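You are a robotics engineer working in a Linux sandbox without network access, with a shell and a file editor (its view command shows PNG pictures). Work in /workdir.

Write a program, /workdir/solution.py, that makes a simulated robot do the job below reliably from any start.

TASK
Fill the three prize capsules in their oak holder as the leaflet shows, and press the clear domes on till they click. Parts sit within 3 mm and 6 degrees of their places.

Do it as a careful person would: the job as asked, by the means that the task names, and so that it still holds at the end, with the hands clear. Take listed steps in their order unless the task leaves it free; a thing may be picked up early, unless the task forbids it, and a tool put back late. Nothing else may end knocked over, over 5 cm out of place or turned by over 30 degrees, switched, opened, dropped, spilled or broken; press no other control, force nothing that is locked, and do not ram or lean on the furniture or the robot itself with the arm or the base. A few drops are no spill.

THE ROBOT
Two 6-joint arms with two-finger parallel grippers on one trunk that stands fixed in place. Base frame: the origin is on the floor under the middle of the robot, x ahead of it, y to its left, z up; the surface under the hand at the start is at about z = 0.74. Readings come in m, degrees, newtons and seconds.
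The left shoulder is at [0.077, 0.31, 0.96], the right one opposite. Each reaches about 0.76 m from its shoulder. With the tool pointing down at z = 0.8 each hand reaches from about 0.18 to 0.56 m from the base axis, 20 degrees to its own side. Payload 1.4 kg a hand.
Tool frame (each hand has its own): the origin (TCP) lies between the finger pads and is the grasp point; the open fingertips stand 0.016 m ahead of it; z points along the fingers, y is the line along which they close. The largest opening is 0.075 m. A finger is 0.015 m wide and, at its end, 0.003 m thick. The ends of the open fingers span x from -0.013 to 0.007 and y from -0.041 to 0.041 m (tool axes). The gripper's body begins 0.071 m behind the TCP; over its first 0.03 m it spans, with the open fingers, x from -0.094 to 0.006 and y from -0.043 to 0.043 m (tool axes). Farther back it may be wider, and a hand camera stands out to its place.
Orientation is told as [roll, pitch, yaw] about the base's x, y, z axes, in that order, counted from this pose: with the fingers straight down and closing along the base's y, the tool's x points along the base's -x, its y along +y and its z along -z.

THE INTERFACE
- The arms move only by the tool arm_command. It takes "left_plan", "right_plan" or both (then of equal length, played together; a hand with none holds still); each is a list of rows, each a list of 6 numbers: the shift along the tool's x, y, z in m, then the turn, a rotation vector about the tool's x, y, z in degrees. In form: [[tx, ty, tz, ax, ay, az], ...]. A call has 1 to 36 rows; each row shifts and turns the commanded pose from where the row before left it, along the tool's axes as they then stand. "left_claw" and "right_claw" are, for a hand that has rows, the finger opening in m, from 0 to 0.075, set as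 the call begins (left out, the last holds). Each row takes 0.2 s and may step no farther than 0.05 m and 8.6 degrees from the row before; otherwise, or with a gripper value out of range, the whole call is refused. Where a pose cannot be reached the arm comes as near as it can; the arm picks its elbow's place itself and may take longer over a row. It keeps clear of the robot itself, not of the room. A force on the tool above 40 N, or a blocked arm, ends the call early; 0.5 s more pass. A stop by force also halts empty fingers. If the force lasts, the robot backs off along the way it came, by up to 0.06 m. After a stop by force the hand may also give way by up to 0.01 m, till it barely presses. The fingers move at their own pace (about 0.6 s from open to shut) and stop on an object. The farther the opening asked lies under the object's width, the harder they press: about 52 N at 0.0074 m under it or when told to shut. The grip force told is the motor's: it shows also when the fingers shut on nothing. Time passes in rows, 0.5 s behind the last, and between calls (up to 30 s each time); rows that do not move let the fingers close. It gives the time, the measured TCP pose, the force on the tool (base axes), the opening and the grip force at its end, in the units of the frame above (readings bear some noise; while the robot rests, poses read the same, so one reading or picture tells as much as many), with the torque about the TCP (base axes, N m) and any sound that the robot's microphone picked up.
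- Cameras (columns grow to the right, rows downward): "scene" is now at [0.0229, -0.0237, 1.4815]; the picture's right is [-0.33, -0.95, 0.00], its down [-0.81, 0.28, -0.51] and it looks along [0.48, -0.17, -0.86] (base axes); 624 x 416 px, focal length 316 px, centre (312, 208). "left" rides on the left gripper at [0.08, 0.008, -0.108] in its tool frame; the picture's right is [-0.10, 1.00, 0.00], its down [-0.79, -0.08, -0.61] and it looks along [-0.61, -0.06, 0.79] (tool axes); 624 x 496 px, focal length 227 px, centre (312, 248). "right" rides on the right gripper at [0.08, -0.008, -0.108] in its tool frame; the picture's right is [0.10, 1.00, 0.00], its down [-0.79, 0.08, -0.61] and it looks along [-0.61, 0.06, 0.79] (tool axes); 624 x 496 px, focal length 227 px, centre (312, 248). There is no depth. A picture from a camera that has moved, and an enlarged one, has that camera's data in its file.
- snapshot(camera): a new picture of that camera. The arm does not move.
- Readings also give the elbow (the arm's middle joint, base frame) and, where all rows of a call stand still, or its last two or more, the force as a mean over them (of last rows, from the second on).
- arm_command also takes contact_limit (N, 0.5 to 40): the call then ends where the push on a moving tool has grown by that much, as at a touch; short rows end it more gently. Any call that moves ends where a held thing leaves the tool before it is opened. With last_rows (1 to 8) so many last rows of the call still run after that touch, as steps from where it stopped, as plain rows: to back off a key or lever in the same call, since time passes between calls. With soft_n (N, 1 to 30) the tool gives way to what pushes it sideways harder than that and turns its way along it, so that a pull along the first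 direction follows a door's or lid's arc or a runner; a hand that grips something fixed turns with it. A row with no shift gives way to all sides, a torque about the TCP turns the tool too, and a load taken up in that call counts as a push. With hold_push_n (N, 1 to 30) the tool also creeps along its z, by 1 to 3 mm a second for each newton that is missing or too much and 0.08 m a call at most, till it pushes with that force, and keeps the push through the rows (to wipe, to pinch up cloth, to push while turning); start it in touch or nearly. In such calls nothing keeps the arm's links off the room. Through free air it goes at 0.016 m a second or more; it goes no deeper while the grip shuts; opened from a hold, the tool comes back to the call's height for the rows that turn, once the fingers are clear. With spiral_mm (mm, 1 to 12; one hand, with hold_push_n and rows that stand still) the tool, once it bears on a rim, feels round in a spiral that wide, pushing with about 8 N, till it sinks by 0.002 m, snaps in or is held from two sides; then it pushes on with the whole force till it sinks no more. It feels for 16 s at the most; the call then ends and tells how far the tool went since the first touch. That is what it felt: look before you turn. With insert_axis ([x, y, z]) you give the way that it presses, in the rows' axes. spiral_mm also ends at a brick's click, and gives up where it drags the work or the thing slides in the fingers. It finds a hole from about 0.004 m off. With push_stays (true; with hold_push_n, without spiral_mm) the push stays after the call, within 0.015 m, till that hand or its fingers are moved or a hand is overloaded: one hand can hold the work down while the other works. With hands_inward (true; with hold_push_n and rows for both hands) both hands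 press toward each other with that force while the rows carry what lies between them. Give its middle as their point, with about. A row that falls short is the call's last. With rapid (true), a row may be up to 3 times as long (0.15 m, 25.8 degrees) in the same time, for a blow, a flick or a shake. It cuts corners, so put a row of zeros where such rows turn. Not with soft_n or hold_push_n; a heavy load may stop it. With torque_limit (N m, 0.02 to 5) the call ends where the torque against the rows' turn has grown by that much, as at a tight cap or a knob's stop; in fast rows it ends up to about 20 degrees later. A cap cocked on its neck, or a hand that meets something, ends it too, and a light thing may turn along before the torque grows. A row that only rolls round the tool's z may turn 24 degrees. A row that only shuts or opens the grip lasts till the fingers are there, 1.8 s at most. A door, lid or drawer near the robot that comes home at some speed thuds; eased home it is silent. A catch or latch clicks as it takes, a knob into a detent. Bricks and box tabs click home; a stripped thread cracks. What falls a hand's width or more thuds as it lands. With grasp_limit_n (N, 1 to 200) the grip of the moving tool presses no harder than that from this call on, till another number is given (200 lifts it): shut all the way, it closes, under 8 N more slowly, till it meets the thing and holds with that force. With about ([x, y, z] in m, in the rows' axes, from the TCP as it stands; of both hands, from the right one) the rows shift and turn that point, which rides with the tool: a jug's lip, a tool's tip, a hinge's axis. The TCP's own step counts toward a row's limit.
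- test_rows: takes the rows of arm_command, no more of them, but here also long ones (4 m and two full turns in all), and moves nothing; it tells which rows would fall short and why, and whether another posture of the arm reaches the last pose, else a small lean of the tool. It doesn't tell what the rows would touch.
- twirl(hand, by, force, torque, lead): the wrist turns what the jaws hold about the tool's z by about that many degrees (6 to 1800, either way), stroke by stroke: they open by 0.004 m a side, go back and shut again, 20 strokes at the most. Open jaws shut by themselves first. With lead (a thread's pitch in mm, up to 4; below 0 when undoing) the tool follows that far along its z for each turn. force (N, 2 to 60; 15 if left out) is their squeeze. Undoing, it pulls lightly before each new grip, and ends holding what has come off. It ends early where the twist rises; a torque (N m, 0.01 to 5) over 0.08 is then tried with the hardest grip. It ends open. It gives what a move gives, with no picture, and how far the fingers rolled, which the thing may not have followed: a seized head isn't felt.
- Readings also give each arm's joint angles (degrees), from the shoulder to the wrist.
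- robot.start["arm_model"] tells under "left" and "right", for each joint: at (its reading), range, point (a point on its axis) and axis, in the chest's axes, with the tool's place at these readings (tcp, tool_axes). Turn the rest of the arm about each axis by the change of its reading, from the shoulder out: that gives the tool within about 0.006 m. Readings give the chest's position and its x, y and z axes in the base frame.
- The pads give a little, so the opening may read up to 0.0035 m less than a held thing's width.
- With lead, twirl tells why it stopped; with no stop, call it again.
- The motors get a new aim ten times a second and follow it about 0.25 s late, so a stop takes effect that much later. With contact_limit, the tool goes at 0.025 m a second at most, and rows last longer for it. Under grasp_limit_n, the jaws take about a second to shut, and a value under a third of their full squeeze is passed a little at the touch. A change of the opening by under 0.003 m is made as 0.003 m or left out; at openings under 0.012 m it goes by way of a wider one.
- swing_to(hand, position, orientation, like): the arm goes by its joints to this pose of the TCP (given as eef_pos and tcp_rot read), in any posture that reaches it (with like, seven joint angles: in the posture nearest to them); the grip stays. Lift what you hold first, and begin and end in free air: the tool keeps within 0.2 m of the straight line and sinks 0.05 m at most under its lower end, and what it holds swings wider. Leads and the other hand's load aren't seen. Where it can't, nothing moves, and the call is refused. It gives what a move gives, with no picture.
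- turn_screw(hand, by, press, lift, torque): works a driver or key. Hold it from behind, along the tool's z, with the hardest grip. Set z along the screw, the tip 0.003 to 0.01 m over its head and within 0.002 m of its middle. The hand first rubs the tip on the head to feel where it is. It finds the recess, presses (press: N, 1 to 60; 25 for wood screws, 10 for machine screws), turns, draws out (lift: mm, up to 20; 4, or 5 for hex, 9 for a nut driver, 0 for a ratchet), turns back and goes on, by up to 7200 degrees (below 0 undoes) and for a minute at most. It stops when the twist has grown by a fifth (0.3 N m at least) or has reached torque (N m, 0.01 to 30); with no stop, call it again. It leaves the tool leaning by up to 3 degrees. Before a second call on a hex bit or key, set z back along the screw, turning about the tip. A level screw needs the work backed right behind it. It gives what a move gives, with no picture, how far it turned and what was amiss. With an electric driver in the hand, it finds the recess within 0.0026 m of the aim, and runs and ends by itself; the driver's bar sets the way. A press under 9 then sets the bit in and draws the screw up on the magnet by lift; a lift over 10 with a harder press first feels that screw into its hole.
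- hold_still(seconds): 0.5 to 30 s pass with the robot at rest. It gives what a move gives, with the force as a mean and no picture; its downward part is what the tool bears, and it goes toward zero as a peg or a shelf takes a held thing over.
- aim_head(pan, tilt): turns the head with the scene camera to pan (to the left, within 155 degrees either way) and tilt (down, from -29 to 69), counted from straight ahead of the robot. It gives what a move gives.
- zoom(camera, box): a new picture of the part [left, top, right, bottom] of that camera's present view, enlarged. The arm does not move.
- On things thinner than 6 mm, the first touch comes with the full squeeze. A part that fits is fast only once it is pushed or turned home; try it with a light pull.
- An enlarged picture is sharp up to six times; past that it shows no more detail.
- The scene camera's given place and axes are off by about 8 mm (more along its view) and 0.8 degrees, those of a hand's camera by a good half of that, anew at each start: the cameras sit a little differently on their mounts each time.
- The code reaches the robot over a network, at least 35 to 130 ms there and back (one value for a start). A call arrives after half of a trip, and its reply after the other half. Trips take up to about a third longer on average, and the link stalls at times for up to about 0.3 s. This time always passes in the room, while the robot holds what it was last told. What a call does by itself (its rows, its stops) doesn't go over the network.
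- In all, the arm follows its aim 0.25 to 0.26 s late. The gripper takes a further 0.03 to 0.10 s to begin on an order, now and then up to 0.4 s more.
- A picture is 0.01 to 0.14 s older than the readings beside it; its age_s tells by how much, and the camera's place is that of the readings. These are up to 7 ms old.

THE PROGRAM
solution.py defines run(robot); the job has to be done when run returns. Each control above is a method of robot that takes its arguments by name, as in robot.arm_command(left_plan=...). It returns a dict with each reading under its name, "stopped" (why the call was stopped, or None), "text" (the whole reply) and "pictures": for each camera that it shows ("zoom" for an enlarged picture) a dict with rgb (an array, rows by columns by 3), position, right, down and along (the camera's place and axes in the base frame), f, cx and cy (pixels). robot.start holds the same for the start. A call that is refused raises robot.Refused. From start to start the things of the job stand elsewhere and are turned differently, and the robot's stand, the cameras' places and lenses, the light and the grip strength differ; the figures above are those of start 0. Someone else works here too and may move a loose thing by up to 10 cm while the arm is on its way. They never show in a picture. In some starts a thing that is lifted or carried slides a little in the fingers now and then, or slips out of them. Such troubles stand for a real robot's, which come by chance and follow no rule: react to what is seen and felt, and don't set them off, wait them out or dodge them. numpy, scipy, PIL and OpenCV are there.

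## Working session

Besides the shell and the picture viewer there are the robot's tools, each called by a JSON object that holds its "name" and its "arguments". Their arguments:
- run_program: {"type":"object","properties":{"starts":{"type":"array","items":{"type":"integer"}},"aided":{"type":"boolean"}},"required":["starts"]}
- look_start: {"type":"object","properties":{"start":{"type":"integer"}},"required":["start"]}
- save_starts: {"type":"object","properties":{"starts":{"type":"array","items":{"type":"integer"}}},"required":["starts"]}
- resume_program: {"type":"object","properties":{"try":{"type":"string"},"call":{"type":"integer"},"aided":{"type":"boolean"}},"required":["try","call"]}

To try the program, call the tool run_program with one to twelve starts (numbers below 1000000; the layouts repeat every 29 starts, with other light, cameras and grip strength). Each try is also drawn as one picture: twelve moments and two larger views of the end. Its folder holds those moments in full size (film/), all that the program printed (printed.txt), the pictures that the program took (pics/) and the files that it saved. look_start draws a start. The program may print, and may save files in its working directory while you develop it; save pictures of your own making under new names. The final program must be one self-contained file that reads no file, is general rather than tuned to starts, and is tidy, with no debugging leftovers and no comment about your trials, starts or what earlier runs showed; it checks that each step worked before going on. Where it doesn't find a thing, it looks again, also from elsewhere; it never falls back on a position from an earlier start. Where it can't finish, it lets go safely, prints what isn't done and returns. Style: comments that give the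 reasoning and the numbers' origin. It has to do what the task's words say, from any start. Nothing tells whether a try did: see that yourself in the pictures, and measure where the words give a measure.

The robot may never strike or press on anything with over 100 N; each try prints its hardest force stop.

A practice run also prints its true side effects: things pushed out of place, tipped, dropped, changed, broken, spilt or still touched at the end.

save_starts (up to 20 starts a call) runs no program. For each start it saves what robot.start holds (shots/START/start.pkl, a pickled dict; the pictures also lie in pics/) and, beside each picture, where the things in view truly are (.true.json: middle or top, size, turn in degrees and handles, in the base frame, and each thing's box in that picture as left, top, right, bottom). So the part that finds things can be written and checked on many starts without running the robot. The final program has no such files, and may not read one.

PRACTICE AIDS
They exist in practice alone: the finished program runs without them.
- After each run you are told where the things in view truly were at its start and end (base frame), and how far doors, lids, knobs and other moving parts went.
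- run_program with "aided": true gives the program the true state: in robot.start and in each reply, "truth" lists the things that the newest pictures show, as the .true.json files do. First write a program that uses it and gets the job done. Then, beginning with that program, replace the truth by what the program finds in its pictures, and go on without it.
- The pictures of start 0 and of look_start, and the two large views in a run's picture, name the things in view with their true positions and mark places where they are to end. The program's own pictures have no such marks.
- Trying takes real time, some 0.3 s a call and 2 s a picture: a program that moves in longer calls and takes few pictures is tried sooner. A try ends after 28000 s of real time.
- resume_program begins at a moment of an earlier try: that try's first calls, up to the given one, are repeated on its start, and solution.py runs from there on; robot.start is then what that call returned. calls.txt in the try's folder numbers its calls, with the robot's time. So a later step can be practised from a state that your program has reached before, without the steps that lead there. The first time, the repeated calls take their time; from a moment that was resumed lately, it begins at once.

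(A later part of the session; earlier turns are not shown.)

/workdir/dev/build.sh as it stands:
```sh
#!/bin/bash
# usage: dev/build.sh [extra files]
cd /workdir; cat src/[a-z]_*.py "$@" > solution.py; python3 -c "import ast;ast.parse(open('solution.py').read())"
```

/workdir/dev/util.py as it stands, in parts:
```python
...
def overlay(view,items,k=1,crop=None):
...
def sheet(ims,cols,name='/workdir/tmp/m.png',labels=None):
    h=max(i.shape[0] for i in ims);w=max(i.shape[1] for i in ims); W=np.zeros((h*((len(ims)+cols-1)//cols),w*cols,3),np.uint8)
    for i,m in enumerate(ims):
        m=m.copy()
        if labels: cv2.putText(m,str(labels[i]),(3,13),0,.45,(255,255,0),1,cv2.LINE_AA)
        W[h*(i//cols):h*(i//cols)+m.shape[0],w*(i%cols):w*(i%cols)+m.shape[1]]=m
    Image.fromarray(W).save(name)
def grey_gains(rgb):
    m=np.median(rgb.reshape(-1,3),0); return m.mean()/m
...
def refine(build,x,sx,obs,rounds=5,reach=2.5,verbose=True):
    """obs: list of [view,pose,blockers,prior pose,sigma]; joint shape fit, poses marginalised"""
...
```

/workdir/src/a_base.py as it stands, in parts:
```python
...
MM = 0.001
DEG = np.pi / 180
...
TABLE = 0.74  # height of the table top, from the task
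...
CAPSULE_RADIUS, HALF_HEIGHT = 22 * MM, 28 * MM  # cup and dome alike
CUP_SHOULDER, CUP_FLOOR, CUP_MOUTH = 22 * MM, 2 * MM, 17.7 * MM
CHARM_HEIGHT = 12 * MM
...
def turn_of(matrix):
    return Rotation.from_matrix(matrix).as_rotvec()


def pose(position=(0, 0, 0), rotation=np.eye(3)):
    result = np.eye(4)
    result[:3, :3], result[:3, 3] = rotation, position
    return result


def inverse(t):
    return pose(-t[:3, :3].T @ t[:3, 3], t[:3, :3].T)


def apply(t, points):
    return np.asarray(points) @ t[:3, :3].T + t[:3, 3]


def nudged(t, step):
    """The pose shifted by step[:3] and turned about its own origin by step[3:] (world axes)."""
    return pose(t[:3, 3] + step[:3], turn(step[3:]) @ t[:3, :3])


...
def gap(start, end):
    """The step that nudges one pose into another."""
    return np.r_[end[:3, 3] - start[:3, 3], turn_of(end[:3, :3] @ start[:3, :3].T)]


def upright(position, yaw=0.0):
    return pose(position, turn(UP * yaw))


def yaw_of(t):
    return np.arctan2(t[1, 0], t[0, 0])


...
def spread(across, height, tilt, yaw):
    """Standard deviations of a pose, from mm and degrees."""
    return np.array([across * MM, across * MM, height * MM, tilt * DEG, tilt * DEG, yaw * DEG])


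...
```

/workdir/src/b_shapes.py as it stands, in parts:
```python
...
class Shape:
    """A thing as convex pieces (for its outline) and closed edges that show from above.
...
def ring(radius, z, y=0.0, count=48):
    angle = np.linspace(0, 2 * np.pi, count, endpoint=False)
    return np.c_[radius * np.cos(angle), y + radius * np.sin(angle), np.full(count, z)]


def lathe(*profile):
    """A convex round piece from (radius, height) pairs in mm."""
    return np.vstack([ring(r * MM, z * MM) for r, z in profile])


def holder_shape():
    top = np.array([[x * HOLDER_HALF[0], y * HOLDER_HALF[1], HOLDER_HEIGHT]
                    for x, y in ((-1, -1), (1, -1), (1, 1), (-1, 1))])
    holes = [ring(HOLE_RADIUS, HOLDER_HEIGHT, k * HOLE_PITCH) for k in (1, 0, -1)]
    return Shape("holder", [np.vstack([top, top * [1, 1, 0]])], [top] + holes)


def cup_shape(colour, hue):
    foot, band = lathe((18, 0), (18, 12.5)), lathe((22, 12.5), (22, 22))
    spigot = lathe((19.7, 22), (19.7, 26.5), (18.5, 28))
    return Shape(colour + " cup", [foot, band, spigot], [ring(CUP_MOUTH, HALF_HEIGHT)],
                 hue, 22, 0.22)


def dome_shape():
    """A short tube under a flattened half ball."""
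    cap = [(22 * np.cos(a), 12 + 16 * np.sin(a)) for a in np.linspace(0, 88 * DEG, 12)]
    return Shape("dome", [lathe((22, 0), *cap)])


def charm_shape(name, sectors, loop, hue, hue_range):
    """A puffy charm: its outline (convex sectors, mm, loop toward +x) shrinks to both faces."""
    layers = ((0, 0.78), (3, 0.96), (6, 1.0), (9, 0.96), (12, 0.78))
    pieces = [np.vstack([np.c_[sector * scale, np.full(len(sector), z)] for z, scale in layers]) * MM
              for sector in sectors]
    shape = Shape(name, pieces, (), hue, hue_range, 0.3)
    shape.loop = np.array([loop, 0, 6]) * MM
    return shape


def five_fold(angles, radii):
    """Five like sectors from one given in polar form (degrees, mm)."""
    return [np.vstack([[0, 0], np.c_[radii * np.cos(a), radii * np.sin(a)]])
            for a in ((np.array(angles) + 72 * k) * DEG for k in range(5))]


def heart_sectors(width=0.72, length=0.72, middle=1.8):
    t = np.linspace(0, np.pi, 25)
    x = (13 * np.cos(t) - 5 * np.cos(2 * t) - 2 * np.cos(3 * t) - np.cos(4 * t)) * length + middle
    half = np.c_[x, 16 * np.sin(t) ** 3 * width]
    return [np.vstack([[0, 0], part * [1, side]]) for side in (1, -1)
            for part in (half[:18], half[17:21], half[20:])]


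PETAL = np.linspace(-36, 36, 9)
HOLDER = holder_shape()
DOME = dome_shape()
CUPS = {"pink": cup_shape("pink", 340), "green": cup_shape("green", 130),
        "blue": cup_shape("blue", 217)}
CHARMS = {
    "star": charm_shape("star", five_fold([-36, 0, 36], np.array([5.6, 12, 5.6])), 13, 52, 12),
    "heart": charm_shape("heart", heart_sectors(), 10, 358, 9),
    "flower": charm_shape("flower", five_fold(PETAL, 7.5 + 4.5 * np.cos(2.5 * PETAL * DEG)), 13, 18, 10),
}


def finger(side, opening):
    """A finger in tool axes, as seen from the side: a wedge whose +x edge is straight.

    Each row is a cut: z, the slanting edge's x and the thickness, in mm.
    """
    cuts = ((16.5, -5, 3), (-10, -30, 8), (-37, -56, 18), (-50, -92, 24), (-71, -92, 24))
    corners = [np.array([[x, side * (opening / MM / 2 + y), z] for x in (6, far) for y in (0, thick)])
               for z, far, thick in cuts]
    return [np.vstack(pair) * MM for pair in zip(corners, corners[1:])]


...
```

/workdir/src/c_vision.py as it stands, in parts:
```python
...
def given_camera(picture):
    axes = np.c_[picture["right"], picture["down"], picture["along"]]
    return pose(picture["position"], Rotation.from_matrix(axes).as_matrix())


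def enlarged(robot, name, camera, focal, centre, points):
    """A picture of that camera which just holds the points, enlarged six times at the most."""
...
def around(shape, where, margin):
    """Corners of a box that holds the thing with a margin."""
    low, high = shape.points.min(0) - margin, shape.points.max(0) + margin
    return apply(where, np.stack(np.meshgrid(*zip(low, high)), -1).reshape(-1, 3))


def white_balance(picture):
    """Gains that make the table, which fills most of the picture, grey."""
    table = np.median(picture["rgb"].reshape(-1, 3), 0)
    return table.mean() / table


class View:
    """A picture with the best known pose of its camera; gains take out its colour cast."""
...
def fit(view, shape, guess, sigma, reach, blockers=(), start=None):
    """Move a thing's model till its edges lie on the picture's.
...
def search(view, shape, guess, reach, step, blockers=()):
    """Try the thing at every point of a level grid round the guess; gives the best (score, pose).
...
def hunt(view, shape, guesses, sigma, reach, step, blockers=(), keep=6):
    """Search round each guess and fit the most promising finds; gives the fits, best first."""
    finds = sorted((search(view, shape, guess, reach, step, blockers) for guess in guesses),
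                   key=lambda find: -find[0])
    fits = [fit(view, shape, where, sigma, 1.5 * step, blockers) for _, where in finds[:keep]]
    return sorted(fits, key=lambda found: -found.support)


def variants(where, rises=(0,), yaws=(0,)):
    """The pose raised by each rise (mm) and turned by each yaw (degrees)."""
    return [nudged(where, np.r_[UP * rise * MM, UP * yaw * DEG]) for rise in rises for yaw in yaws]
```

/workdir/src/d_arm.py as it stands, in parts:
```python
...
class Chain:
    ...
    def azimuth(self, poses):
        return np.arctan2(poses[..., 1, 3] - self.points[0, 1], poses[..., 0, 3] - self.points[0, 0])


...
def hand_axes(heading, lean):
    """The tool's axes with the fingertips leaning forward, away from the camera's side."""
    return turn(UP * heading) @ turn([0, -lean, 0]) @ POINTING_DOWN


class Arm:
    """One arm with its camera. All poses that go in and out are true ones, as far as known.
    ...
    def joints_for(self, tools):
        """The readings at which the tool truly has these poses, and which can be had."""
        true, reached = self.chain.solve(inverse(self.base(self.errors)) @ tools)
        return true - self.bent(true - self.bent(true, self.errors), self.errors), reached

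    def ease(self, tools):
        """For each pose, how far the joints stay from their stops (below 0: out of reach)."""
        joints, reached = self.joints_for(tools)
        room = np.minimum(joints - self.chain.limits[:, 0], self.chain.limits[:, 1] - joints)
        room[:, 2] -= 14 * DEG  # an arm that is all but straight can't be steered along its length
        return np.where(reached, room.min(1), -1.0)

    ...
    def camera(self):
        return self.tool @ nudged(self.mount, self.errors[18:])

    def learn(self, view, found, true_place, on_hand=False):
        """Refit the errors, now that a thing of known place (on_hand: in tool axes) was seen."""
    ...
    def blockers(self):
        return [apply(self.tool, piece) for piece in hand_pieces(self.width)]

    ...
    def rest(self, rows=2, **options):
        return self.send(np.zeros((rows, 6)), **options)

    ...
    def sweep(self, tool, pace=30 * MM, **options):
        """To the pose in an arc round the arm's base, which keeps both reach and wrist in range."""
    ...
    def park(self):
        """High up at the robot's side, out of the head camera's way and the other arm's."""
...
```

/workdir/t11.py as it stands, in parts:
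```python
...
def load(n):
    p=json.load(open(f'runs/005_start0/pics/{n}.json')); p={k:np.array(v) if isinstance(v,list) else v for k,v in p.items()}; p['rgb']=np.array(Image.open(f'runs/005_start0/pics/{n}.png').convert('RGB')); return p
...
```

View /workdir/tmp/m.png

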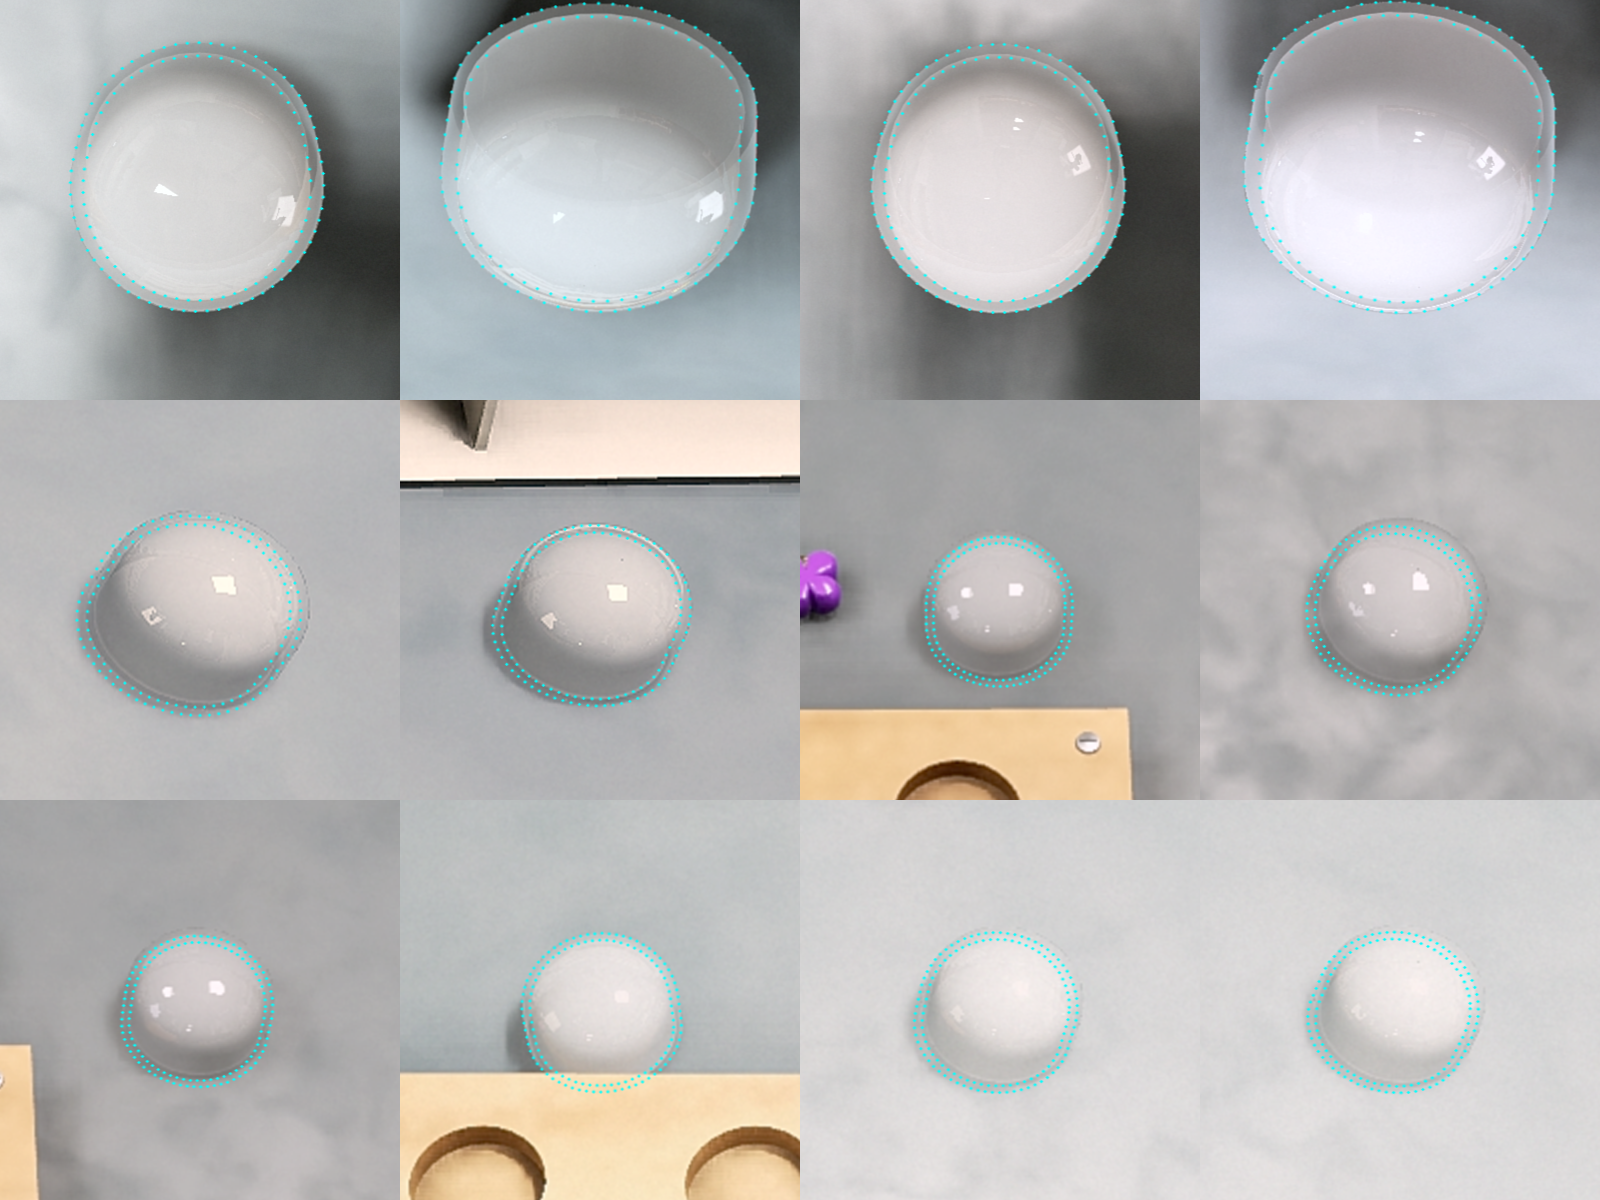

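```bash
cd /workdir && python3 - <<'E'
s=open('src/b_shapes.py').read()
a=s.index('def cup_shape'); b=s.index('def charm_shape')
s=s[:a]+'''def cup_shape(colour, hue):
    foot, band = lathe((17.8, 0), (17.8, 12.7)), lathe((22, 12.7), (22, 22))
    spigot = lathe((19.7, 22), (19.7, 26.4), (18.8, 28))
    return Shape(colour + " cup", [foot, band, spigot], [ring(CUP_MOUTH, HALF_HEIGHT)],
                 hue, 22, 0.22)


def dome_shape():
    """A short tube under a flattened half ball; its inner wall shows through the outer one."""
    angles = np.linspace(0, 88 * DEG, 14)
    walls = [lathe((r, 0), *zip(r * np.cos(angles), 11.5 + (top - 11.5) * np.sin(angles)))
             for r, top in ((22, 28), (19.8, 26.7))]
    return Shape("dome", walls, clear=True)


'''+s[b:]
open('src/b_shapes.py','w').write(s)
E
sed -i 's/2 \* MM, 17.7 \* MM/2 * MM, 17.9 * MM/' src/a_base.py
python3 - <<'E'
exec(open('/workdir/dev/util.py').read())
F=pickle.load(open('/workdir/tmp/charmfits.pkl','rb'))
ims=[]
for n,z,w in F:
    v=View(z,given_camera(z)); ims.append(overlay(v,[],1,(w[:3,3]+[0,0,.006],320)))
sheet(ims,5)
E
```

```text
(no output)
```

View /workdir/tmp/m.png

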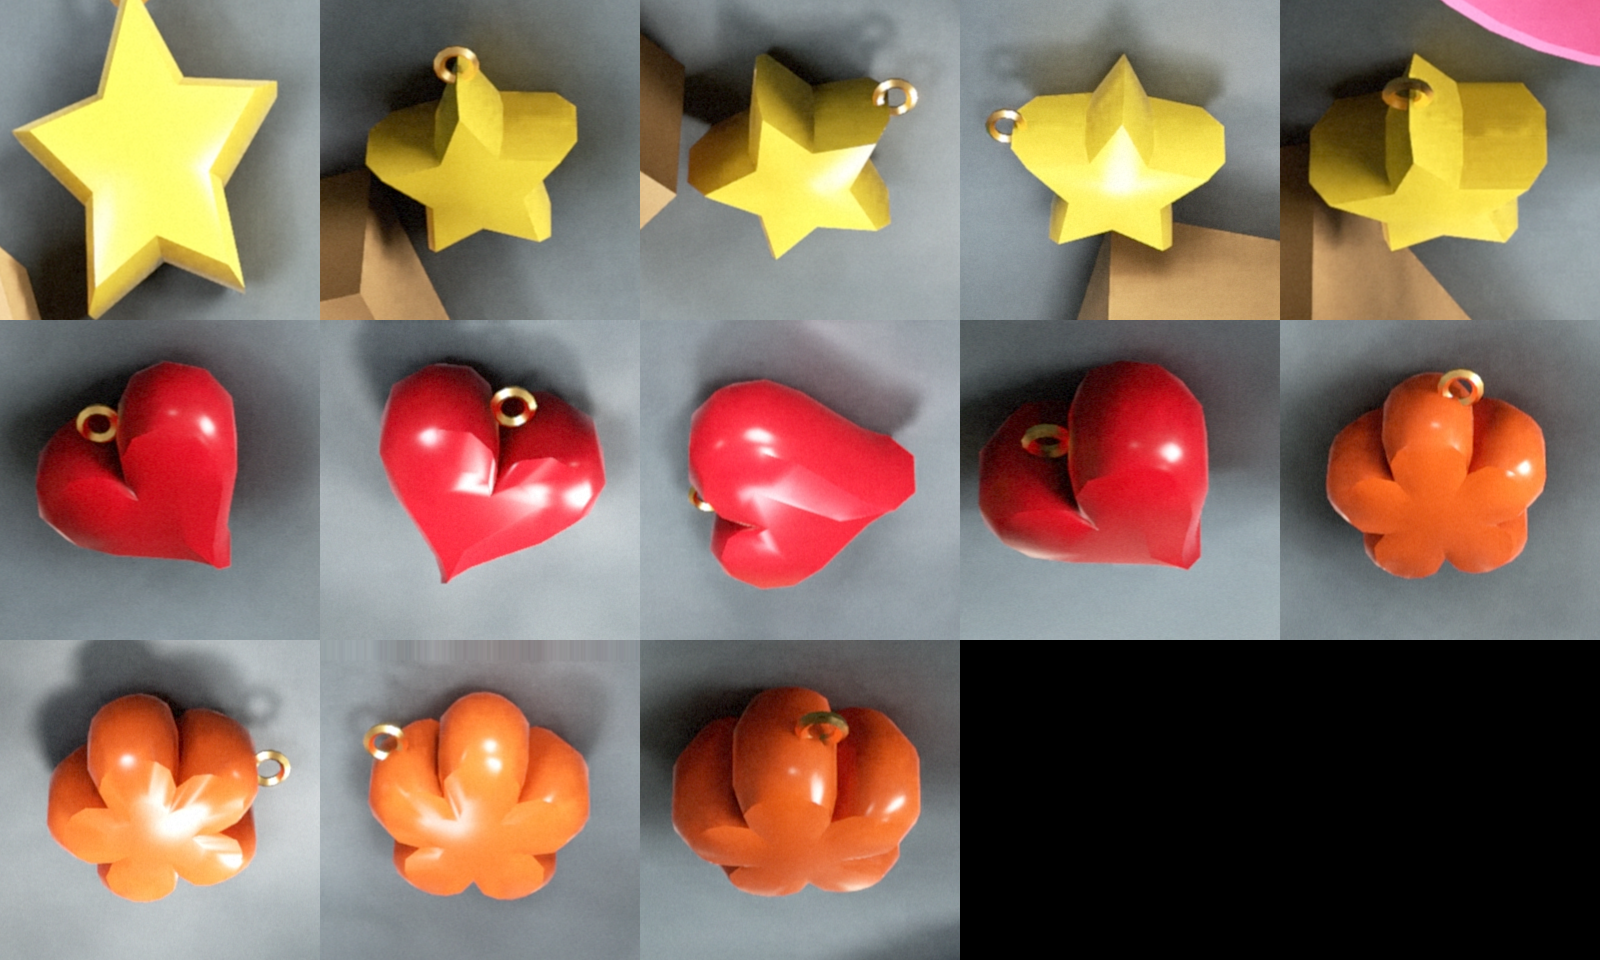

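```bash
cd /workdir && cat > t22.py <<'E'
exec(open('dev/util.py').read())
F=pickle.load(open('tmp/charmfits.pkl','rb')); L=pickle.load(open('runs/007_start28/log.pkl','rb')); G=grey_gains(L[6][3]['rgb'])
def puffy(name,sectors,bevel,scale,inset):
    pieces=[]
    for ang,rad in sectors:
        a=np.array(ang)*DEG; rad=np.array(rad,float); P=[[0,0,0],[0,0,12]]
        for z,r in((0,rad*scale-inset),(bevel,rad),(12-bevel,rad),(12,rad*scale-inset)): P+=list(np.c_[r*np.cos(a),r*np.sin(a),np.full(len(a),z)])
        pieces.append(np.array(P)*MM)
    o=CHARMS[name]; s=Shape(name,pieces,(),o.hue,o.hue_range,.3); s.loop=o.loop; return s
def star(x): return puffy('star',[(np.array([-36,0,36])+72*k,[x[3],12,x[3]]) for k in range(5)],*x[:3])
def flower(x): return puffy('flower',[(np.array([-36,-27,-18,-9,0,9,18,27,36])+18+72*k,[x[3],x[4],x[5],x[6],12,x[6],x[5],x[4],x[3]]) for k in range(5)],*x[:3])
HA=np.array([0,8,20,32,45,60,75,95,120,150,168,180])
def heart(x):
    r=np.r_[x[3:7],13.1,x[7:]]
    return puffy('heart',[(s*HA[i],r[i]) for s in(1,-1) for i in (slice(0,10),slice(9,12))],*x[:3])
ims=[];OUT={}
for n,b,x,sx,dy in(('star',star,[3,.85,0,5.6],[1,.1,1,1],0),('flower',flower,[3,.85,0,7.5,9.5,11,11.8],[1,.1,1,1,1,1,1],-18),
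   ('heart',heart,[3,.85,0,5.5,8.5,11.3,12.8,12.7,11.3,9.5,8.3,8.7,10.5,12.5],[1,.1,1]+[1]*11,0)):
    obs=[]
    for nn,z,w in F:
        if nn!=n: continue
        v=View(z,given_camera(z),G); w=nudged(w,np.r_[0,0,0,0,0,dy*DEG]); f=fit(v,b(np.array(x)),w,spread(20,20,2,8),.003); obs.append([v,f.where,(),w,spread(20,20,1.5,8)])
    x=refine(b,x,sx,obs,9); S=b(x); print(n,S.points.min(0)*1e3,S.points.max(0)*1e3)
    for o in obs: print('   ',o[1][:3,3]*1e3,turn_of(o[1][:3,:3])/DEG)
    ims+=[overlay(o[0],[(S,o[1])],1,(o[1][:3,3]+[0,0,.006],320)) for o in obs]; OUT[n]=x
sheet(ims,5); pickle.dump(OUT,open('tmp/charmx.pkl','wb'))
E
python3 t22.py | grep -v '^[1-6] '
```

```text
0 [2.91 0.83 0.02 5.78] sup 0.766 rms 0.774
7 [ 2.85  0.78 -0.08  6.1 ] sup 0.886 rms 0.551
8 [ 2.85  0.78 -0.07  6.11] sup 0.886 rms 0.551
sd [0.08 0.01 0.13 0.05] sups [0.85 0.92 0.91 0.93 0.81]
star [ -9.71 -11.41   0.  ] [12.   11.41 12.  ]
    [415.88 212.38 735.45] [ -4.1   -7.6  166.56]
    [414.57 210.69 745.51] [ -3.41  -3.29 168.85]
    [415.38 200.2  744.49] [ -2.21  -3.27 168.65]
    [422.76 215.92 744.06] [ -4.05  -2.2  169.13]
    [416.14 208.43 742.65] [ -1.62  -4.46 170.16]
0 [ 3.06  0.84  0.    7.42  9.63 11.05 11.84] sup 0.797 rms 0.735
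7 [ 3.16  0.89  1.03  7.41 10.03 11.15 11.82] sup 0.934 rms 0.577
8 [ 3.15  0.9   1.1   7.47 10.03 11.14 11.81] sup 0.931 rms 0.573
sd [0.07 0.02 0.29 0.22 0.07 0.05 0.05] sups [0.94 0.91 0.94 0.94]
flower [-11.67 -10.6    0.  ] [11.67 12.   12.  ]
    [498.05 358.67 744.7 ] [  3.73  -3.55 172.58]
    [502.44 349.32 743.28] [  0.07  -1.72 171.69]
    [504.01 365.94 742.62] [ -0.68  -6.7  171.44]
    [498.1  356.76 742.72] [  1.54  -4.77 172.74]
0 [ 2.97  0.86  0.1   5.35  8.65 11.22 12.72 12.7  11.37  9.5   8.22  8.68 10.5  12.25] sup 0.602 rms 0.825
7 [ 2.8   0.88  0.48  5.4   8.97 11.09 12.47 12.9  11.76  9.77  7.96  8.12 10.05 12.51] sup 0.798 rms 0.667
8 [ 2.8   0.89  0.59  5.49  8.96 11.06 12.44 12.94 11.86  9.85  8.01  8.15 10.07 12.67] sup 0.806 rms 0.64
sd [0.1  0.02 0.29 0.75 0.15 0.12 0.09 0.08 0.12 0.15 0.16 0.16 0.21 0.31] sups [0.81 0.71 0.81 0.9 ]
heart [-12.67 -11.46   0.  ] [10.55 11.46 12.  ]
    [454.24 266.98 740.61] [  -2.52   -1.03 -151.77]
    [454.27 258.49 741.46] [  -4.53    0.79 -151.52]
    [458.41 271.63 741.  ] [  -1.99    1.19 -149.68]
    [451.66 265.03 741.95] [  -2.66    1.76 -150.66]
```

View /workdir/tmp/m.png

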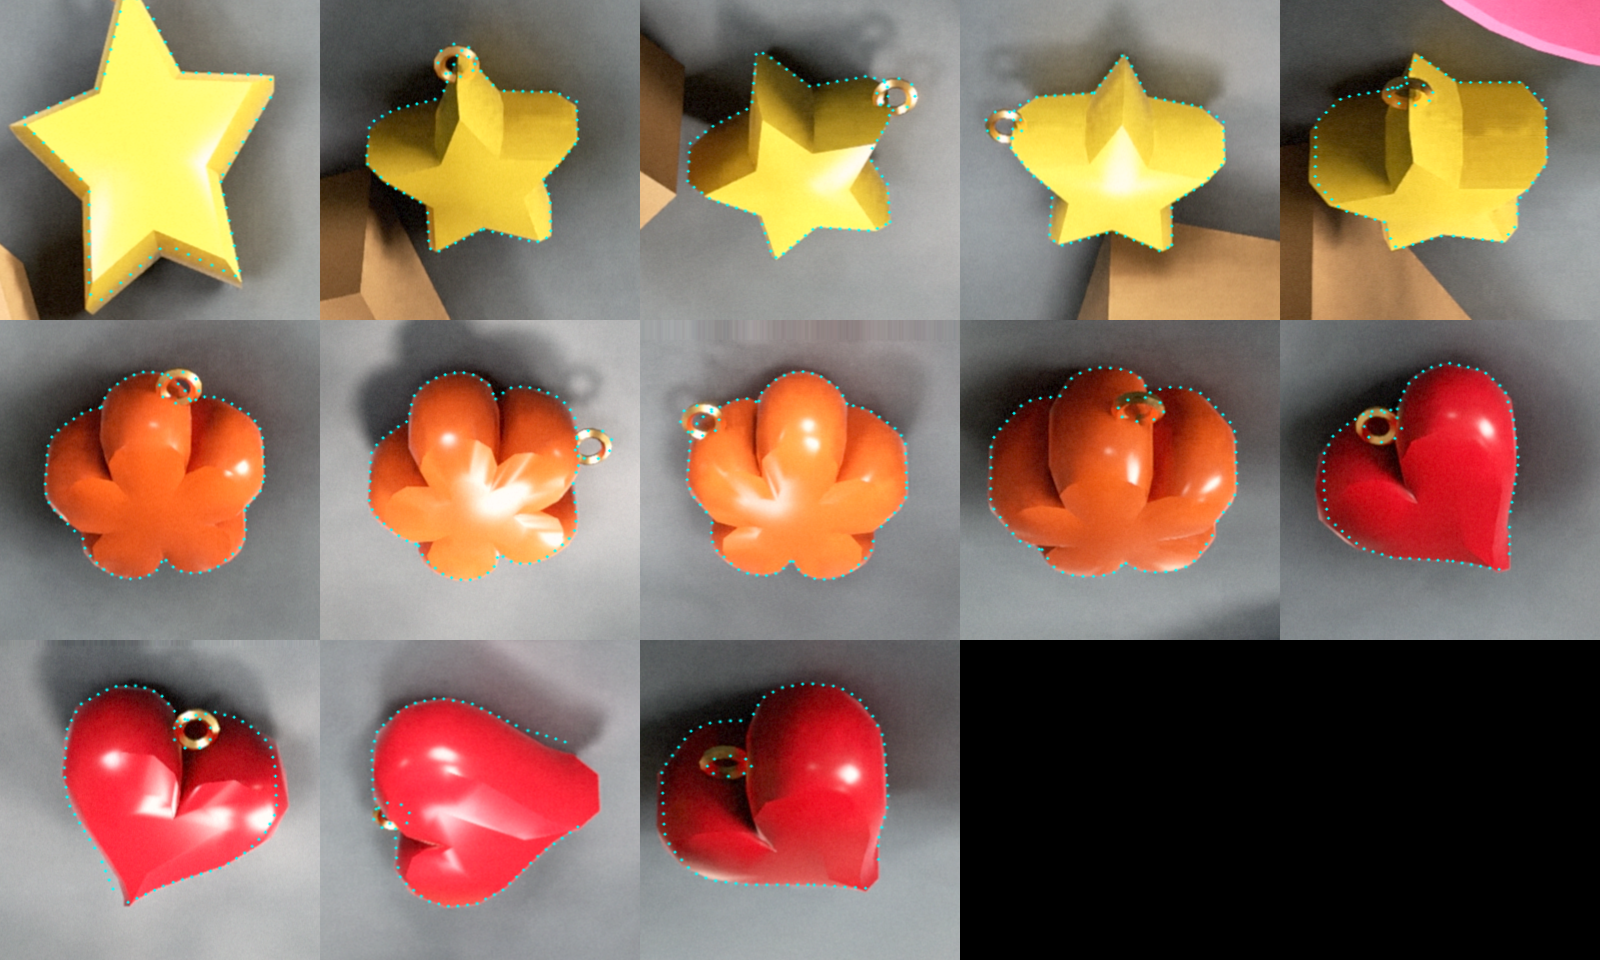

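```bash
cd /workdir && python3 - <<'E'
s=open('src/b_shapes.py').read()
a=s.index('def charm_shape'); b=s.index('def finger(')
s=s[:a]+'''def charm_shape(name, sectors, loop, hue, hue_range):
    """A puffy charm: its outline (convex sectors, mm, loop toward +x) shrinks to both faces."""
    layers = ((0, 0.79), (2.9, 1), (9.1, 1), (12, 0.79))
    pieces = [np.vstack([np.c_[sector * scale, np.full(len(sector), z)] for z, scale in layers]) * MM
              for sector in sectors]
    shape = Shape(name, pieces, (), hue, hue_range, 0.3)
    shape.loop = np.array([loop, 0, 6]) * MM
    return shape


def five_fold(first, radii):
    """Five like sectors; the radii (mm) spread evenly over 72 degrees from the first angle on."""
    return [np.vstack([[0, 0], np.c_[radii * np.cos(a), radii * np.sin(a)]])
            for a in (np.linspace(first + 72 * k, first + 72 * (k + 1), len(radii)) * DEG for k in range(5))]


def heart_sectors(width=0.72, length=0.79, middle=2.0):
    """The common heart curve, cut where it is hollow."""
    t = np.linspace(0, np.pi, 25)
    x = (13 * np.cos(t) - 5 * np.cos(2 * t) - 2 * np.cos(3 * t) - np.cos(4 * t)) * length + middle
    half = np.c_[x, 16 * np.sin(t) ** 3 * width]
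    return [np.vstack([[0, 0], part * [1, side]]) for side in (1, -1)
            for part in (half[:18], half[17:21], half[20:])]


HOLDER = holder_shape()
DOME = dome_shape()
CUPS = {"pink": cup_shape("pink", 340), "green": cup_shape("green", 130),
        "blue": cup_shape("blue", 217)}
PETAL = np.array([7.5, 10, 11.15, 11.8, 12, 11.8, 11.15, 10, 7.5])
CHARMS = {"star": charm_shape("star", five_fold(-36, np.array([6.1, 12, 6.1])), 13, 52, 12),
          "heart": charm_shape("heart", heart_sectors(), 10, 358, 9),
          "flower": charm_shape("flower", five_fold(-18, PETAL), 13, 18, 10)}


'''+s[b:]
open('src/b_shapes.py','w').write(s)
E
cat > src/e_table.py <<'E'
# ---------------------------------------------------------------- the head camera

class Head:
    """The head camera. The holder, level on the table, fixes its pose and so the world's frame."""

    def __init__(self, robot):
        self.robot, self.holder = robot, None

    def aim(self, pan, tilt):
        """Turn the head and find the holder from there; gives whether it was found."""
        self.robot.aim_head(pan=pan, tilt=tilt)
        self.robot.hold_still(seconds=0.5)
        wide = self.robot.snapshot(camera="scene")["pictures"]["scene"]
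        self.camera, self.lens = given_camera(wide), (wide["f"], np.array([wide["cx"], wide["cy"]]))
        view = View(wide, self.camera)
        guesses = [guess for y in (-0.15, 0.15)
                   for guess in variants(upright([0.46, y, TABLE]), yaws=range(-40, 41, 4))]
        rough = max((search(view, HOLDER, guess, 0.15, 5 * MM) for guess in guesses), key=lambda f: f[0])[1]
        picture = self.picture(around(HOLDER, rough, 50 * MM))
        self.gains = white_balance(picture)
        found = hunt(View(picture, self.camera), HOLDER, variants(rough, (-16, -8, 0, 8, 16), (-2, 0, 2)),
                     spread(20, 12, 0.8, 3), 12 * MM, 2 * MM)[0]
        if found.support < 0.6:
            return False
        if self.holder is None:
            self.holder = upright([*found.where[:2, 3], TABLE], yaw_of(found.where))
        self.camera = self.holder @ inverse(found.where) @ self.camera
        return True

    def picture(self, points):
        return enlarged(self.robot, "scene", self.camera, *self.lens, points)

    def look(self, points):
        return View(self.picture(points), self.camera, self.gains)


E
cat > dev/ex5.py <<'E'
import pickle,time
U=np.array([MM]*3+[DEG]*3)
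np.set_printoptions(linewidth=200,suppress=True,precision=2)
def views(arm,H,n):
    rng=np.random.default_rng(0); T=[]
    for _ in range(1000):
        heading=arm.chain.azimuth(H)+rng.uniform(-50,50)*DEG
        T.append(pose(H[:3,3]+rng.uniform([-.12,-.1,.12],[.05,.1,.2]),hand_axes(heading,rng.uniform(0,35)*DEG)))
    T=np.array(T); f,c=arm.lens
    loc=np.array([apply(inverse(t@arm.mount),apply(H,HOLDER.points)) for t in T]); px=c+f*loc[...,:2]/loc[...,2:]
    ok=(arm.ease(T)>10*DEG)&(px.min(1)>30).all(1)&(px.max(1)<[594,215]).all(1)
    T=T[ok]; q=arm.joints_for(T)[0]; print('cands',len(T))
    ch=[np.argmin(np.linalg.norm(q-q.mean(0),axis=1))]
    while len(ch)<n: ch.append(np.linalg.norm((q[:,None]-q[ch])*[2,2,1,1,1,.6],axis=2).min(1).argmax())
    return T[ch]
def run(robot):
    A={h:Arm(robot,h) for h in('left','right')}; LOG={'start':robot.start}
    for a in A.values(): a.park()
    head=Head(robot); print(head.aim(0,58)); H=LOG['H']=head.holder; print(H[:3,3]*1000)
    for h,a in A.items():
        LOG[h]=[];LOG[h+'f']=[]
        for i,T in enumerate(views(a,H,8)):
            a.sweep(T); miss=gap(a.tool,T)/U
            z=a.picture(around(HOLDER,H,.03 if i==0 else .01)); v=View(z,a.camera)
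            if i==0: f=hunt(v,HOLDER,variants(H,(-20,-10,0,10,20),(-3,0,3)),spread(30,30,6,6),.04,.004,a.blockers())[0]
            else: f=hunt(v,HOLDER,variants(H,(-4,0,4)),spread(30,30,6,6),.008,.002,a.blockers())[0]
            print(h,i,'miss',miss,round(f.support,2),gap(H,f.where)/U,a.reply[h+'_force']); LOG[h].append((a.reply,z,v.camera,f.where,f.information))
            if f.support>.8: a.learn(v,f,H)
            if i==0:
                for w in (.075,.044,.022,0,.075):
                    a.rest(5,claw=w); LOG[h+'f'].append((a.reply,a.picture(apply(a.tool,np.array([[.006,y*(w/2+.016),zz] for y in(-1,1) for zz in (-.02,.025)])))))
        print(a.errors[:6]/U,a.errors[6:18]/DEG,a.errors[18:]/U)
        a.park()
    pickle.dump(LOG,open('log.pkl','wb'))
E
dev/build.sh dev/ex5.py
```

```text
(no output)
```

{"name": "run_program", "arguments": {"starts": [0,1]}}

```text
start 0: the program ran to its end; ended at 85 s after 62 calls; force stops 0; side effects: none; picture: runs/010_start0/film.png
truly, at the start (base frame, m): capsule cup middle [0.637, 0.135, 0.754], turned -1.0 degrees; puffy star charm middle [0.46, -0.048, 0.746], turned -119.0 degrees; capsule cup middle [0.448, 0.219, 0.754], turned 127.0 degrees; puffy heart charm middle [0.39, 0.09, 0.746], turned 45.0 degrees; capsule cup middle [0.554, 0.163, 0.754], turned -105.0 degrees; puffy flower charm middle [0.524, 0.231, 0.746], turned -58.0 degrees; capsule dome middle [0.516, -0.4, 0.754], turned -139.0 degrees; capsule dome middle [0.659, -0.34, 0.754], turned -102.0 degrees; capsule dome middle [0.326, -0.2, 0.754], turned -52.0 degrees; gumball bead middle [0.475, 0.445, 0.764], turned -90.0 degrees; gumball bead middle [0.475, 0.495, 0.764], turned -90.0 degrees; gumball bead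 middle [0.475, 0.395, 0.764], turned -90.0 degrees; bead rest middle [0.475, 0.445, 0.747], turned -90.0 degrees; dispenser tube middle [0.555, 0.345, 0.781], turned -90.0 degrees; dispenser lid middle [0.555, 0.42, 0.746], turned -90.0 degrees; catch cup middle [0.555, 0.495, 0.749], turned -90.0 degrees
truly, at the end (base frame, m): capsule cup middle [0.637, 0.135, 0.754], turned -1.0 degrees; puffy star charm middle [0.46, -0.048, 0.746], turned -119.0 degrees; capsule cup middle [0.448, 0.219, 0.754], turned 127.0 degrees; puffy heart charm middle [0.39, 0.09, 0.746], turned 45.0 degrees; capsule cup middle [0.554, 0.163, 0.754], turned -105.0 degrees; puffy flower charm middle [0.524, 0.231, 0.746], turned -58.0 degrees; capsule dome middle [0.516, -0.4, 0.754], turned -139.0 degrees; capsule dome middle [0.659, -0.34, 0.754], turned -102.0 degrees; capsule dome middle [0.326, -0.2, 0.754], turned -52.0 degrees; gumball bead middle [0.475, 0.495, 0.764], turned -90.0 degrees; gumball bead middle [0.475, 0.445, 0.764], turned -90.0 degrees; bead rest middle [0.475, 0.445, 0.747], turned -90.0 degrees; gumball bead middle [0.475, 0.395, 0.764], turned -90.0 degrees; catch cup middle [0.555, 0.495, 0.749], turned -90.0 degrees; dispenser lid middle [0.555, 0.42, 0.746], turned -90.0 degrees; dispenser tube middle [0.555, 0.345, 0.781], turned -90.0 degrees
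True
[512.73 -34.81 740.  ]
cands 70
left 0 miss [ 0.55 -1.58 -5.32  0.27  0.11  0.21] 0.81 [ -3.51 -11.5   10.69  -1.65  -1.95  -1.8 ] [-0.1, 0.5, -0.5]
left 1 miss [-1.49  0.68 -0.97  0.06 -0.1   0.07] 0.77 [-0.69 -3.16  0.62 -0.34  0.06  0.04] [-0.9, 0.6, 1.2]
left 2 miss [ 2.35  1.25 -0.42 -0.33  0.46 -0.37] 0.92 [ 2.    3.79 -1.23 -0.04 -0.    0.05] [-1.1, 0.3, -0.4]
left 3 miss [-0.58 -2.27  4.81 -0.12 -0.5  -0.27] 0.8 [-3.13 -1.53 -1.2   0.07 -0.23 -0.1 ] [0.8, -1.0, 0.2]
left 4 miss [ 1.46  0.32 -5.78  0.58  0.57  0.88] 0.84 [-1.31 -1.7   0.93 -0.18 -0.12 -0.13] [-1.0, 2.2, -0.6]
left 5 miss [-0.56  1.3   3.73 -0.55 -0.97 -0.41] 0.79 [-0.22 -0.2   1.13  0.1  -0.04  0.13] [0.6, -1.0, 0.6]
left 6 miss [-0.28 -0.46 -4.35  0.53  0.93 -0.27] 0.79 [-0.36 -1.23  0.38 -0.19 -0.14 -0.15] [-0.6, 1.1, -0.6]
left 7 miss [ 1.65 -1.38 -0.4  -0.11 -0.12  0.5 ] 0.76 [ 0.09 -1.49  1.58 -0.04 -0.    0.11] [-0.5, 1.2, -1.0]
[10.67 -7.74  1.38  0.12 -0.3   0.32] [-0.57  0.01  0.5   2.12 -0.05  1.02 -0.   -0.91 -0.35 -0.35  0.2   0.  ] [-1.81 -1.66  1.82 -0.06 -0.16 -0.03]
cands 102
right 0 miss [-0.38 -1.03 -6.84 -0.69  0.32  0.3 ] 0.92 [-5.55 17.58 12.28  2.72  0.35 -1.23] [-0.5, -1.6, -0.2]
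right 1 miss [-0.59 -1.5   0.97  0.35 -0.18  0.34] 0.8 [-0.04 -1.19  1.64  0.29 -0.    0.07] [0.4, 0.0, -0.2]
right 2 miss [ 0.6   0.46 -4.03 -0.66  0.63 -0.51] 0.86 [0.83 2.25 0.85 0.49 0.08 0.21] [-0.6, -1.3, -0.6]
right 3 miss [ 0.25 -0.86 -0.56  0.04 -0.54 -0.17] 0.8 [ 0.9   2.76  0.74  0.1  -0.17 -0.04] [-1.1, -0.1, -1.2]
right 4 miss [ 1.54 -0.05  3.95  0.79 -0.1   0.63] 0.79 [ 1.13 -1.5   0.34  0.16 -0.01 -0.2 ] [-0.1, 1.2, -1.5]
right 5 miss [-1.65 -2.01 -3.42 -0.68  0.67 -0.25] 0.93 [ 1.01 -2.76  0.17  0.    0.34 -0.23] [-1.6, 0.0, -1.2]
right 6 miss [-0.98  2.68  3.12  0.44 -0.75  0.29] 0.87 [-0.17  0.66 -0.17  0.17 -0.17  0.24] [1.0, 0.0, -0.4]
right 7 miss [ 1.12  0.5  -4.09 -0.43  0.48 -0.74] 0.85 [-0.31  0.33  0.2   0.1   0.04  0.13] [-0.5, -1.3, -0.3]
[ 7.18 -3.35 -1.53 -0.26 -1.15  0.16] [ 0.29 -0.19  0.97 -0.08  1.31 -1.33  0.   -1.64 -0.22 -0.69 -0.52 -0.01] [-0.18 -1.11  6.43  0.32 -0.07 -0.06]

start 1: the program ran to its end; ended at 86 s after 62 calls; force stops 0; side effects: none; picture: runs/010_start1/film.png
truly, at the start (base frame, m): capsule cup middle [0.278, 0.215, 0.754], turned 48.0 degrees; puffy star charm middle [0.59, 0.282, 0.746], turned 76.0 degrees; capsule cup middle [0.422, 0.224, 0.754], turned 36.0 degrees; puffy heart charm middle [0.385, -0.135, 0.746], turned 124.0 degrees; capsule cup middle [0.571, 0.404, 0.754], turned -153.0 degrees; puffy flower charm middle [0.473, 0.36, 0.746], turned 7.0 degrees; capsule dome middle [0.339, 0.066, 0.754], turned 111.0 degrees; capsule dome middle [0.563, -0.272, 0.754], turned -7.0 degrees; capsule dome middle [0.538, -0.083, 0.754], turned -39.0 degrees; dispenser tube middle [0.505, 0.445, 0.781], turned -90.0 degrees; gumball bead middle [0.425, 0.495, 0.764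], turned -90.0 degrees; gumball bead middle [0.425, 0.545, 0.764], turned -90.0 degrees; bead rest middle [0.425, 0.545, 0.747], turned -90.0 degrees; dispenser lid middle [0.505, 0.52, 0.746], turned -90.0 degrees; puffy butterfly charm middle [0.551, 0.04, 0.746], turned -78.0 degrees; gumball bead middle [0.425, 0.595, 0.764], turned -90.0 degrees
truly, at the end (base frame, m): capsule cup middle [0.278, 0.215, 0.754], turned 48.0 degrees; puffy star charm middle [0.59, 0.282, 0.746], turned 76.0 degrees; capsule cup middle [0.422, 0.224, 0.754], turned 36.0 degrees; puffy heart charm middle [0.385, -0.135, 0.746], turned 124.0 degrees; capsule cup middle [0.571, 0.404, 0.754], turned -153.0 degrees; puffy flower charm middle [0.473, 0.36, 0.746], turned 7.0 degrees; capsule dome middle [0.339, 0.066, 0.754], turned 111.0 degrees; capsule dome middle [0.563, -0.272, 0.754], turned -7.0 degrees; capsule dome middle [0.538, -0.083, 0.754], turned -39.0 degrees; gumball bead middle [0.425, 0.545, 0.764], turned -90.0 degrees; gumball bead middle [0.425, 0.495, 0.764], turned -90.0 degrees; gumball bead middle [0.425, 0.595, 0.764], turned -90.0 degrees; bead rest middle [0.425, 0.545, 0.747], turned -90.0 degrees; dispenser tube middle [0.505, 0.445, 0.781], turned -90.0 degrees; dispenser lid middle [0.505, 0.52, 0.746], turned -90.0 degrees; catch cup middle [0.505, 0.595, 0.749], turned -90.0 degrees
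True
[467.95  64.51 740.  ]
cands 137
left 0 miss [ 1.67  2.67 -8.08  0.92  0.01  0.11] 0.84 [-6.18  3.42 -7.24  0.9   2.6  -3.73] [0.0, 0.0, -0.9]
left 1 miss [ 4.29 -0.49  7.08 -1.13 -1.19 -0.11] 0.14 [-4.43 -0.09 -2.53 -0.47 -0.14 -0.44] [2.1, -1.0, -0.6]
left 2 miss [-2.45  0.77  0.62  0.73  0.6  -0.14] 0.76 [-1.91 -1.7  -1.49  0.04 -0.44  0.04] [-0.5, -1.2, -0.6]
left 3 miss [ 1.65  1.38 -4.8   0.37  0.93  0.61] 0.93 [-2.56  3.61 -1.41  0.01  0.35  0.05] [-1.1, 0.3, -0.2]
left 4 miss [-2.45 -1.88  1.44 -0.29 -0.7  -0.75] 0.85 [-2.52 -5.26 -0.47 -0.16 -0.52 -0.3 ] [0.4, -0.2, 1.1]
left 5 miss [ 2.01 -0.75 -2.25  0.62  0.66  0.39] 0.85 [-0.97 -0.56  1.5  -0.12 -0.08 -0.02] [-0.6, 1.0, -0.8]
left 6 miss [ 1.25  1.26  0.43 -0.42 -0.68  0.16] 0.82 [ 1.94  2.55 -0.84 -0.02 -0.18  0.24] [0.4, 0.3, -1.0]
left 7 miss [-0.84 -2.77 -0.84  0.13  0.36 -0.34] 0.84 [ 0.06 -1.48 -0.24  0.12  0.04  0.03] [-0.4, 2.0, -0.4]
[ 1.01 -8.99 -1.04  0.21 -0.56  0.03] [-0.04 -0.63  0.19 -1.44  1.4   3.17  0.   -1.38 -0.36 -1.5  -0.64  0.04] [ 7.32  6.13 -6.13 -0.03 -0.28 -0.29]
cands 56
right 0 miss [ 2.06 -4.52 -9.37 -0.92  0.16 -0.06] 0.85 [-19.64  10.39   3.79   1.29   2.32  -2.2 ] [0.3, -1.5, -0.7]
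right 1 miss [ 0.5  -1.17  2.97  0.51 -0.43  0.3 ] 0.81 [ 1.5  -3.52 -0.    0.01 -0.27 -0.34] [0.5, 1.9, 0.3]
right 2 miss [-0.3   1.99 -5.46 -0.96  0.43 -0.55] 0.8 [ 2.33 -0.9  -0.53 -0.38 -0.34 -0.37] [0.3, -0.7, 0.0]
right 3 miss [ 1.23 -0.14 -0.44  0.7   0.58  0.5 ] 0.97 [ 0.85 -1.78 -0.73 -0.15  0.59  0.13] [-0.9, -0.3, 0.0]
right 4 miss [ 1.37  2.41  3.32 -0.28 -1.03 -0.19] 0.79 [-2.13  1.6   1.43  0.19 -0.13  0.11] [0.1, 0.8, 0.3]
right 5 miss [-0.81 -0.69 -5.63 -0.31  0.63 -0.42] 0.77 [-2.19  1.29  1.56  0.21  0.04  0.13] [0.3, -1.7, 0.1]
right 6 miss [ 2.16 -2.62  2.2   0.39 -0.55  0.02] 0.8 [ 1.34 -2.07  0.39  0.09  0.05 -0.19] [1.5, 1.6, 0.3]
right 7 miss [-0.34  1.92 -3.43 -0.19  0.41  0.08] 0.86 [ 1.74 -0.36 -0.24 -0.03 -0.1   0.05] [0.2, 0.6, 0.2]
[ 3.96 -8.21 -2.41 -0.28 -0.1   0.3 ] [ 0.54 -0.3  -0.18 -1.18  1.44 -2.11  0.   -0.27 -0.82 -1.62 -0.68 -0.04] [-5.32 -3.24  6.73  0.06 -0.3  -0.05]
```

```bash
cd /workdir && cat > t23.py <<'E'
exec(open('dev/util.py').read())
L=pickle.load(open('runs/010_start1/log.pkl','rb')); ims=[]
for i in(1,2):
    r,z,C,w,_=L['left'][i]; ims.append(overlay(View(z,C),[(HOLDER,w)]))
for r,z in L['leftf'][:4]: ims.append(z['rgb']); print(r['left_grip_width'],r['left_finger_force'],z['f'])
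sheet(ims,3)
E
python3 t23.py
```

```text
0.0751 0.0 682.1
0.044 0.0 960.8
0.0219 0.0 1351.6
0.0 42.8 1363.6
```

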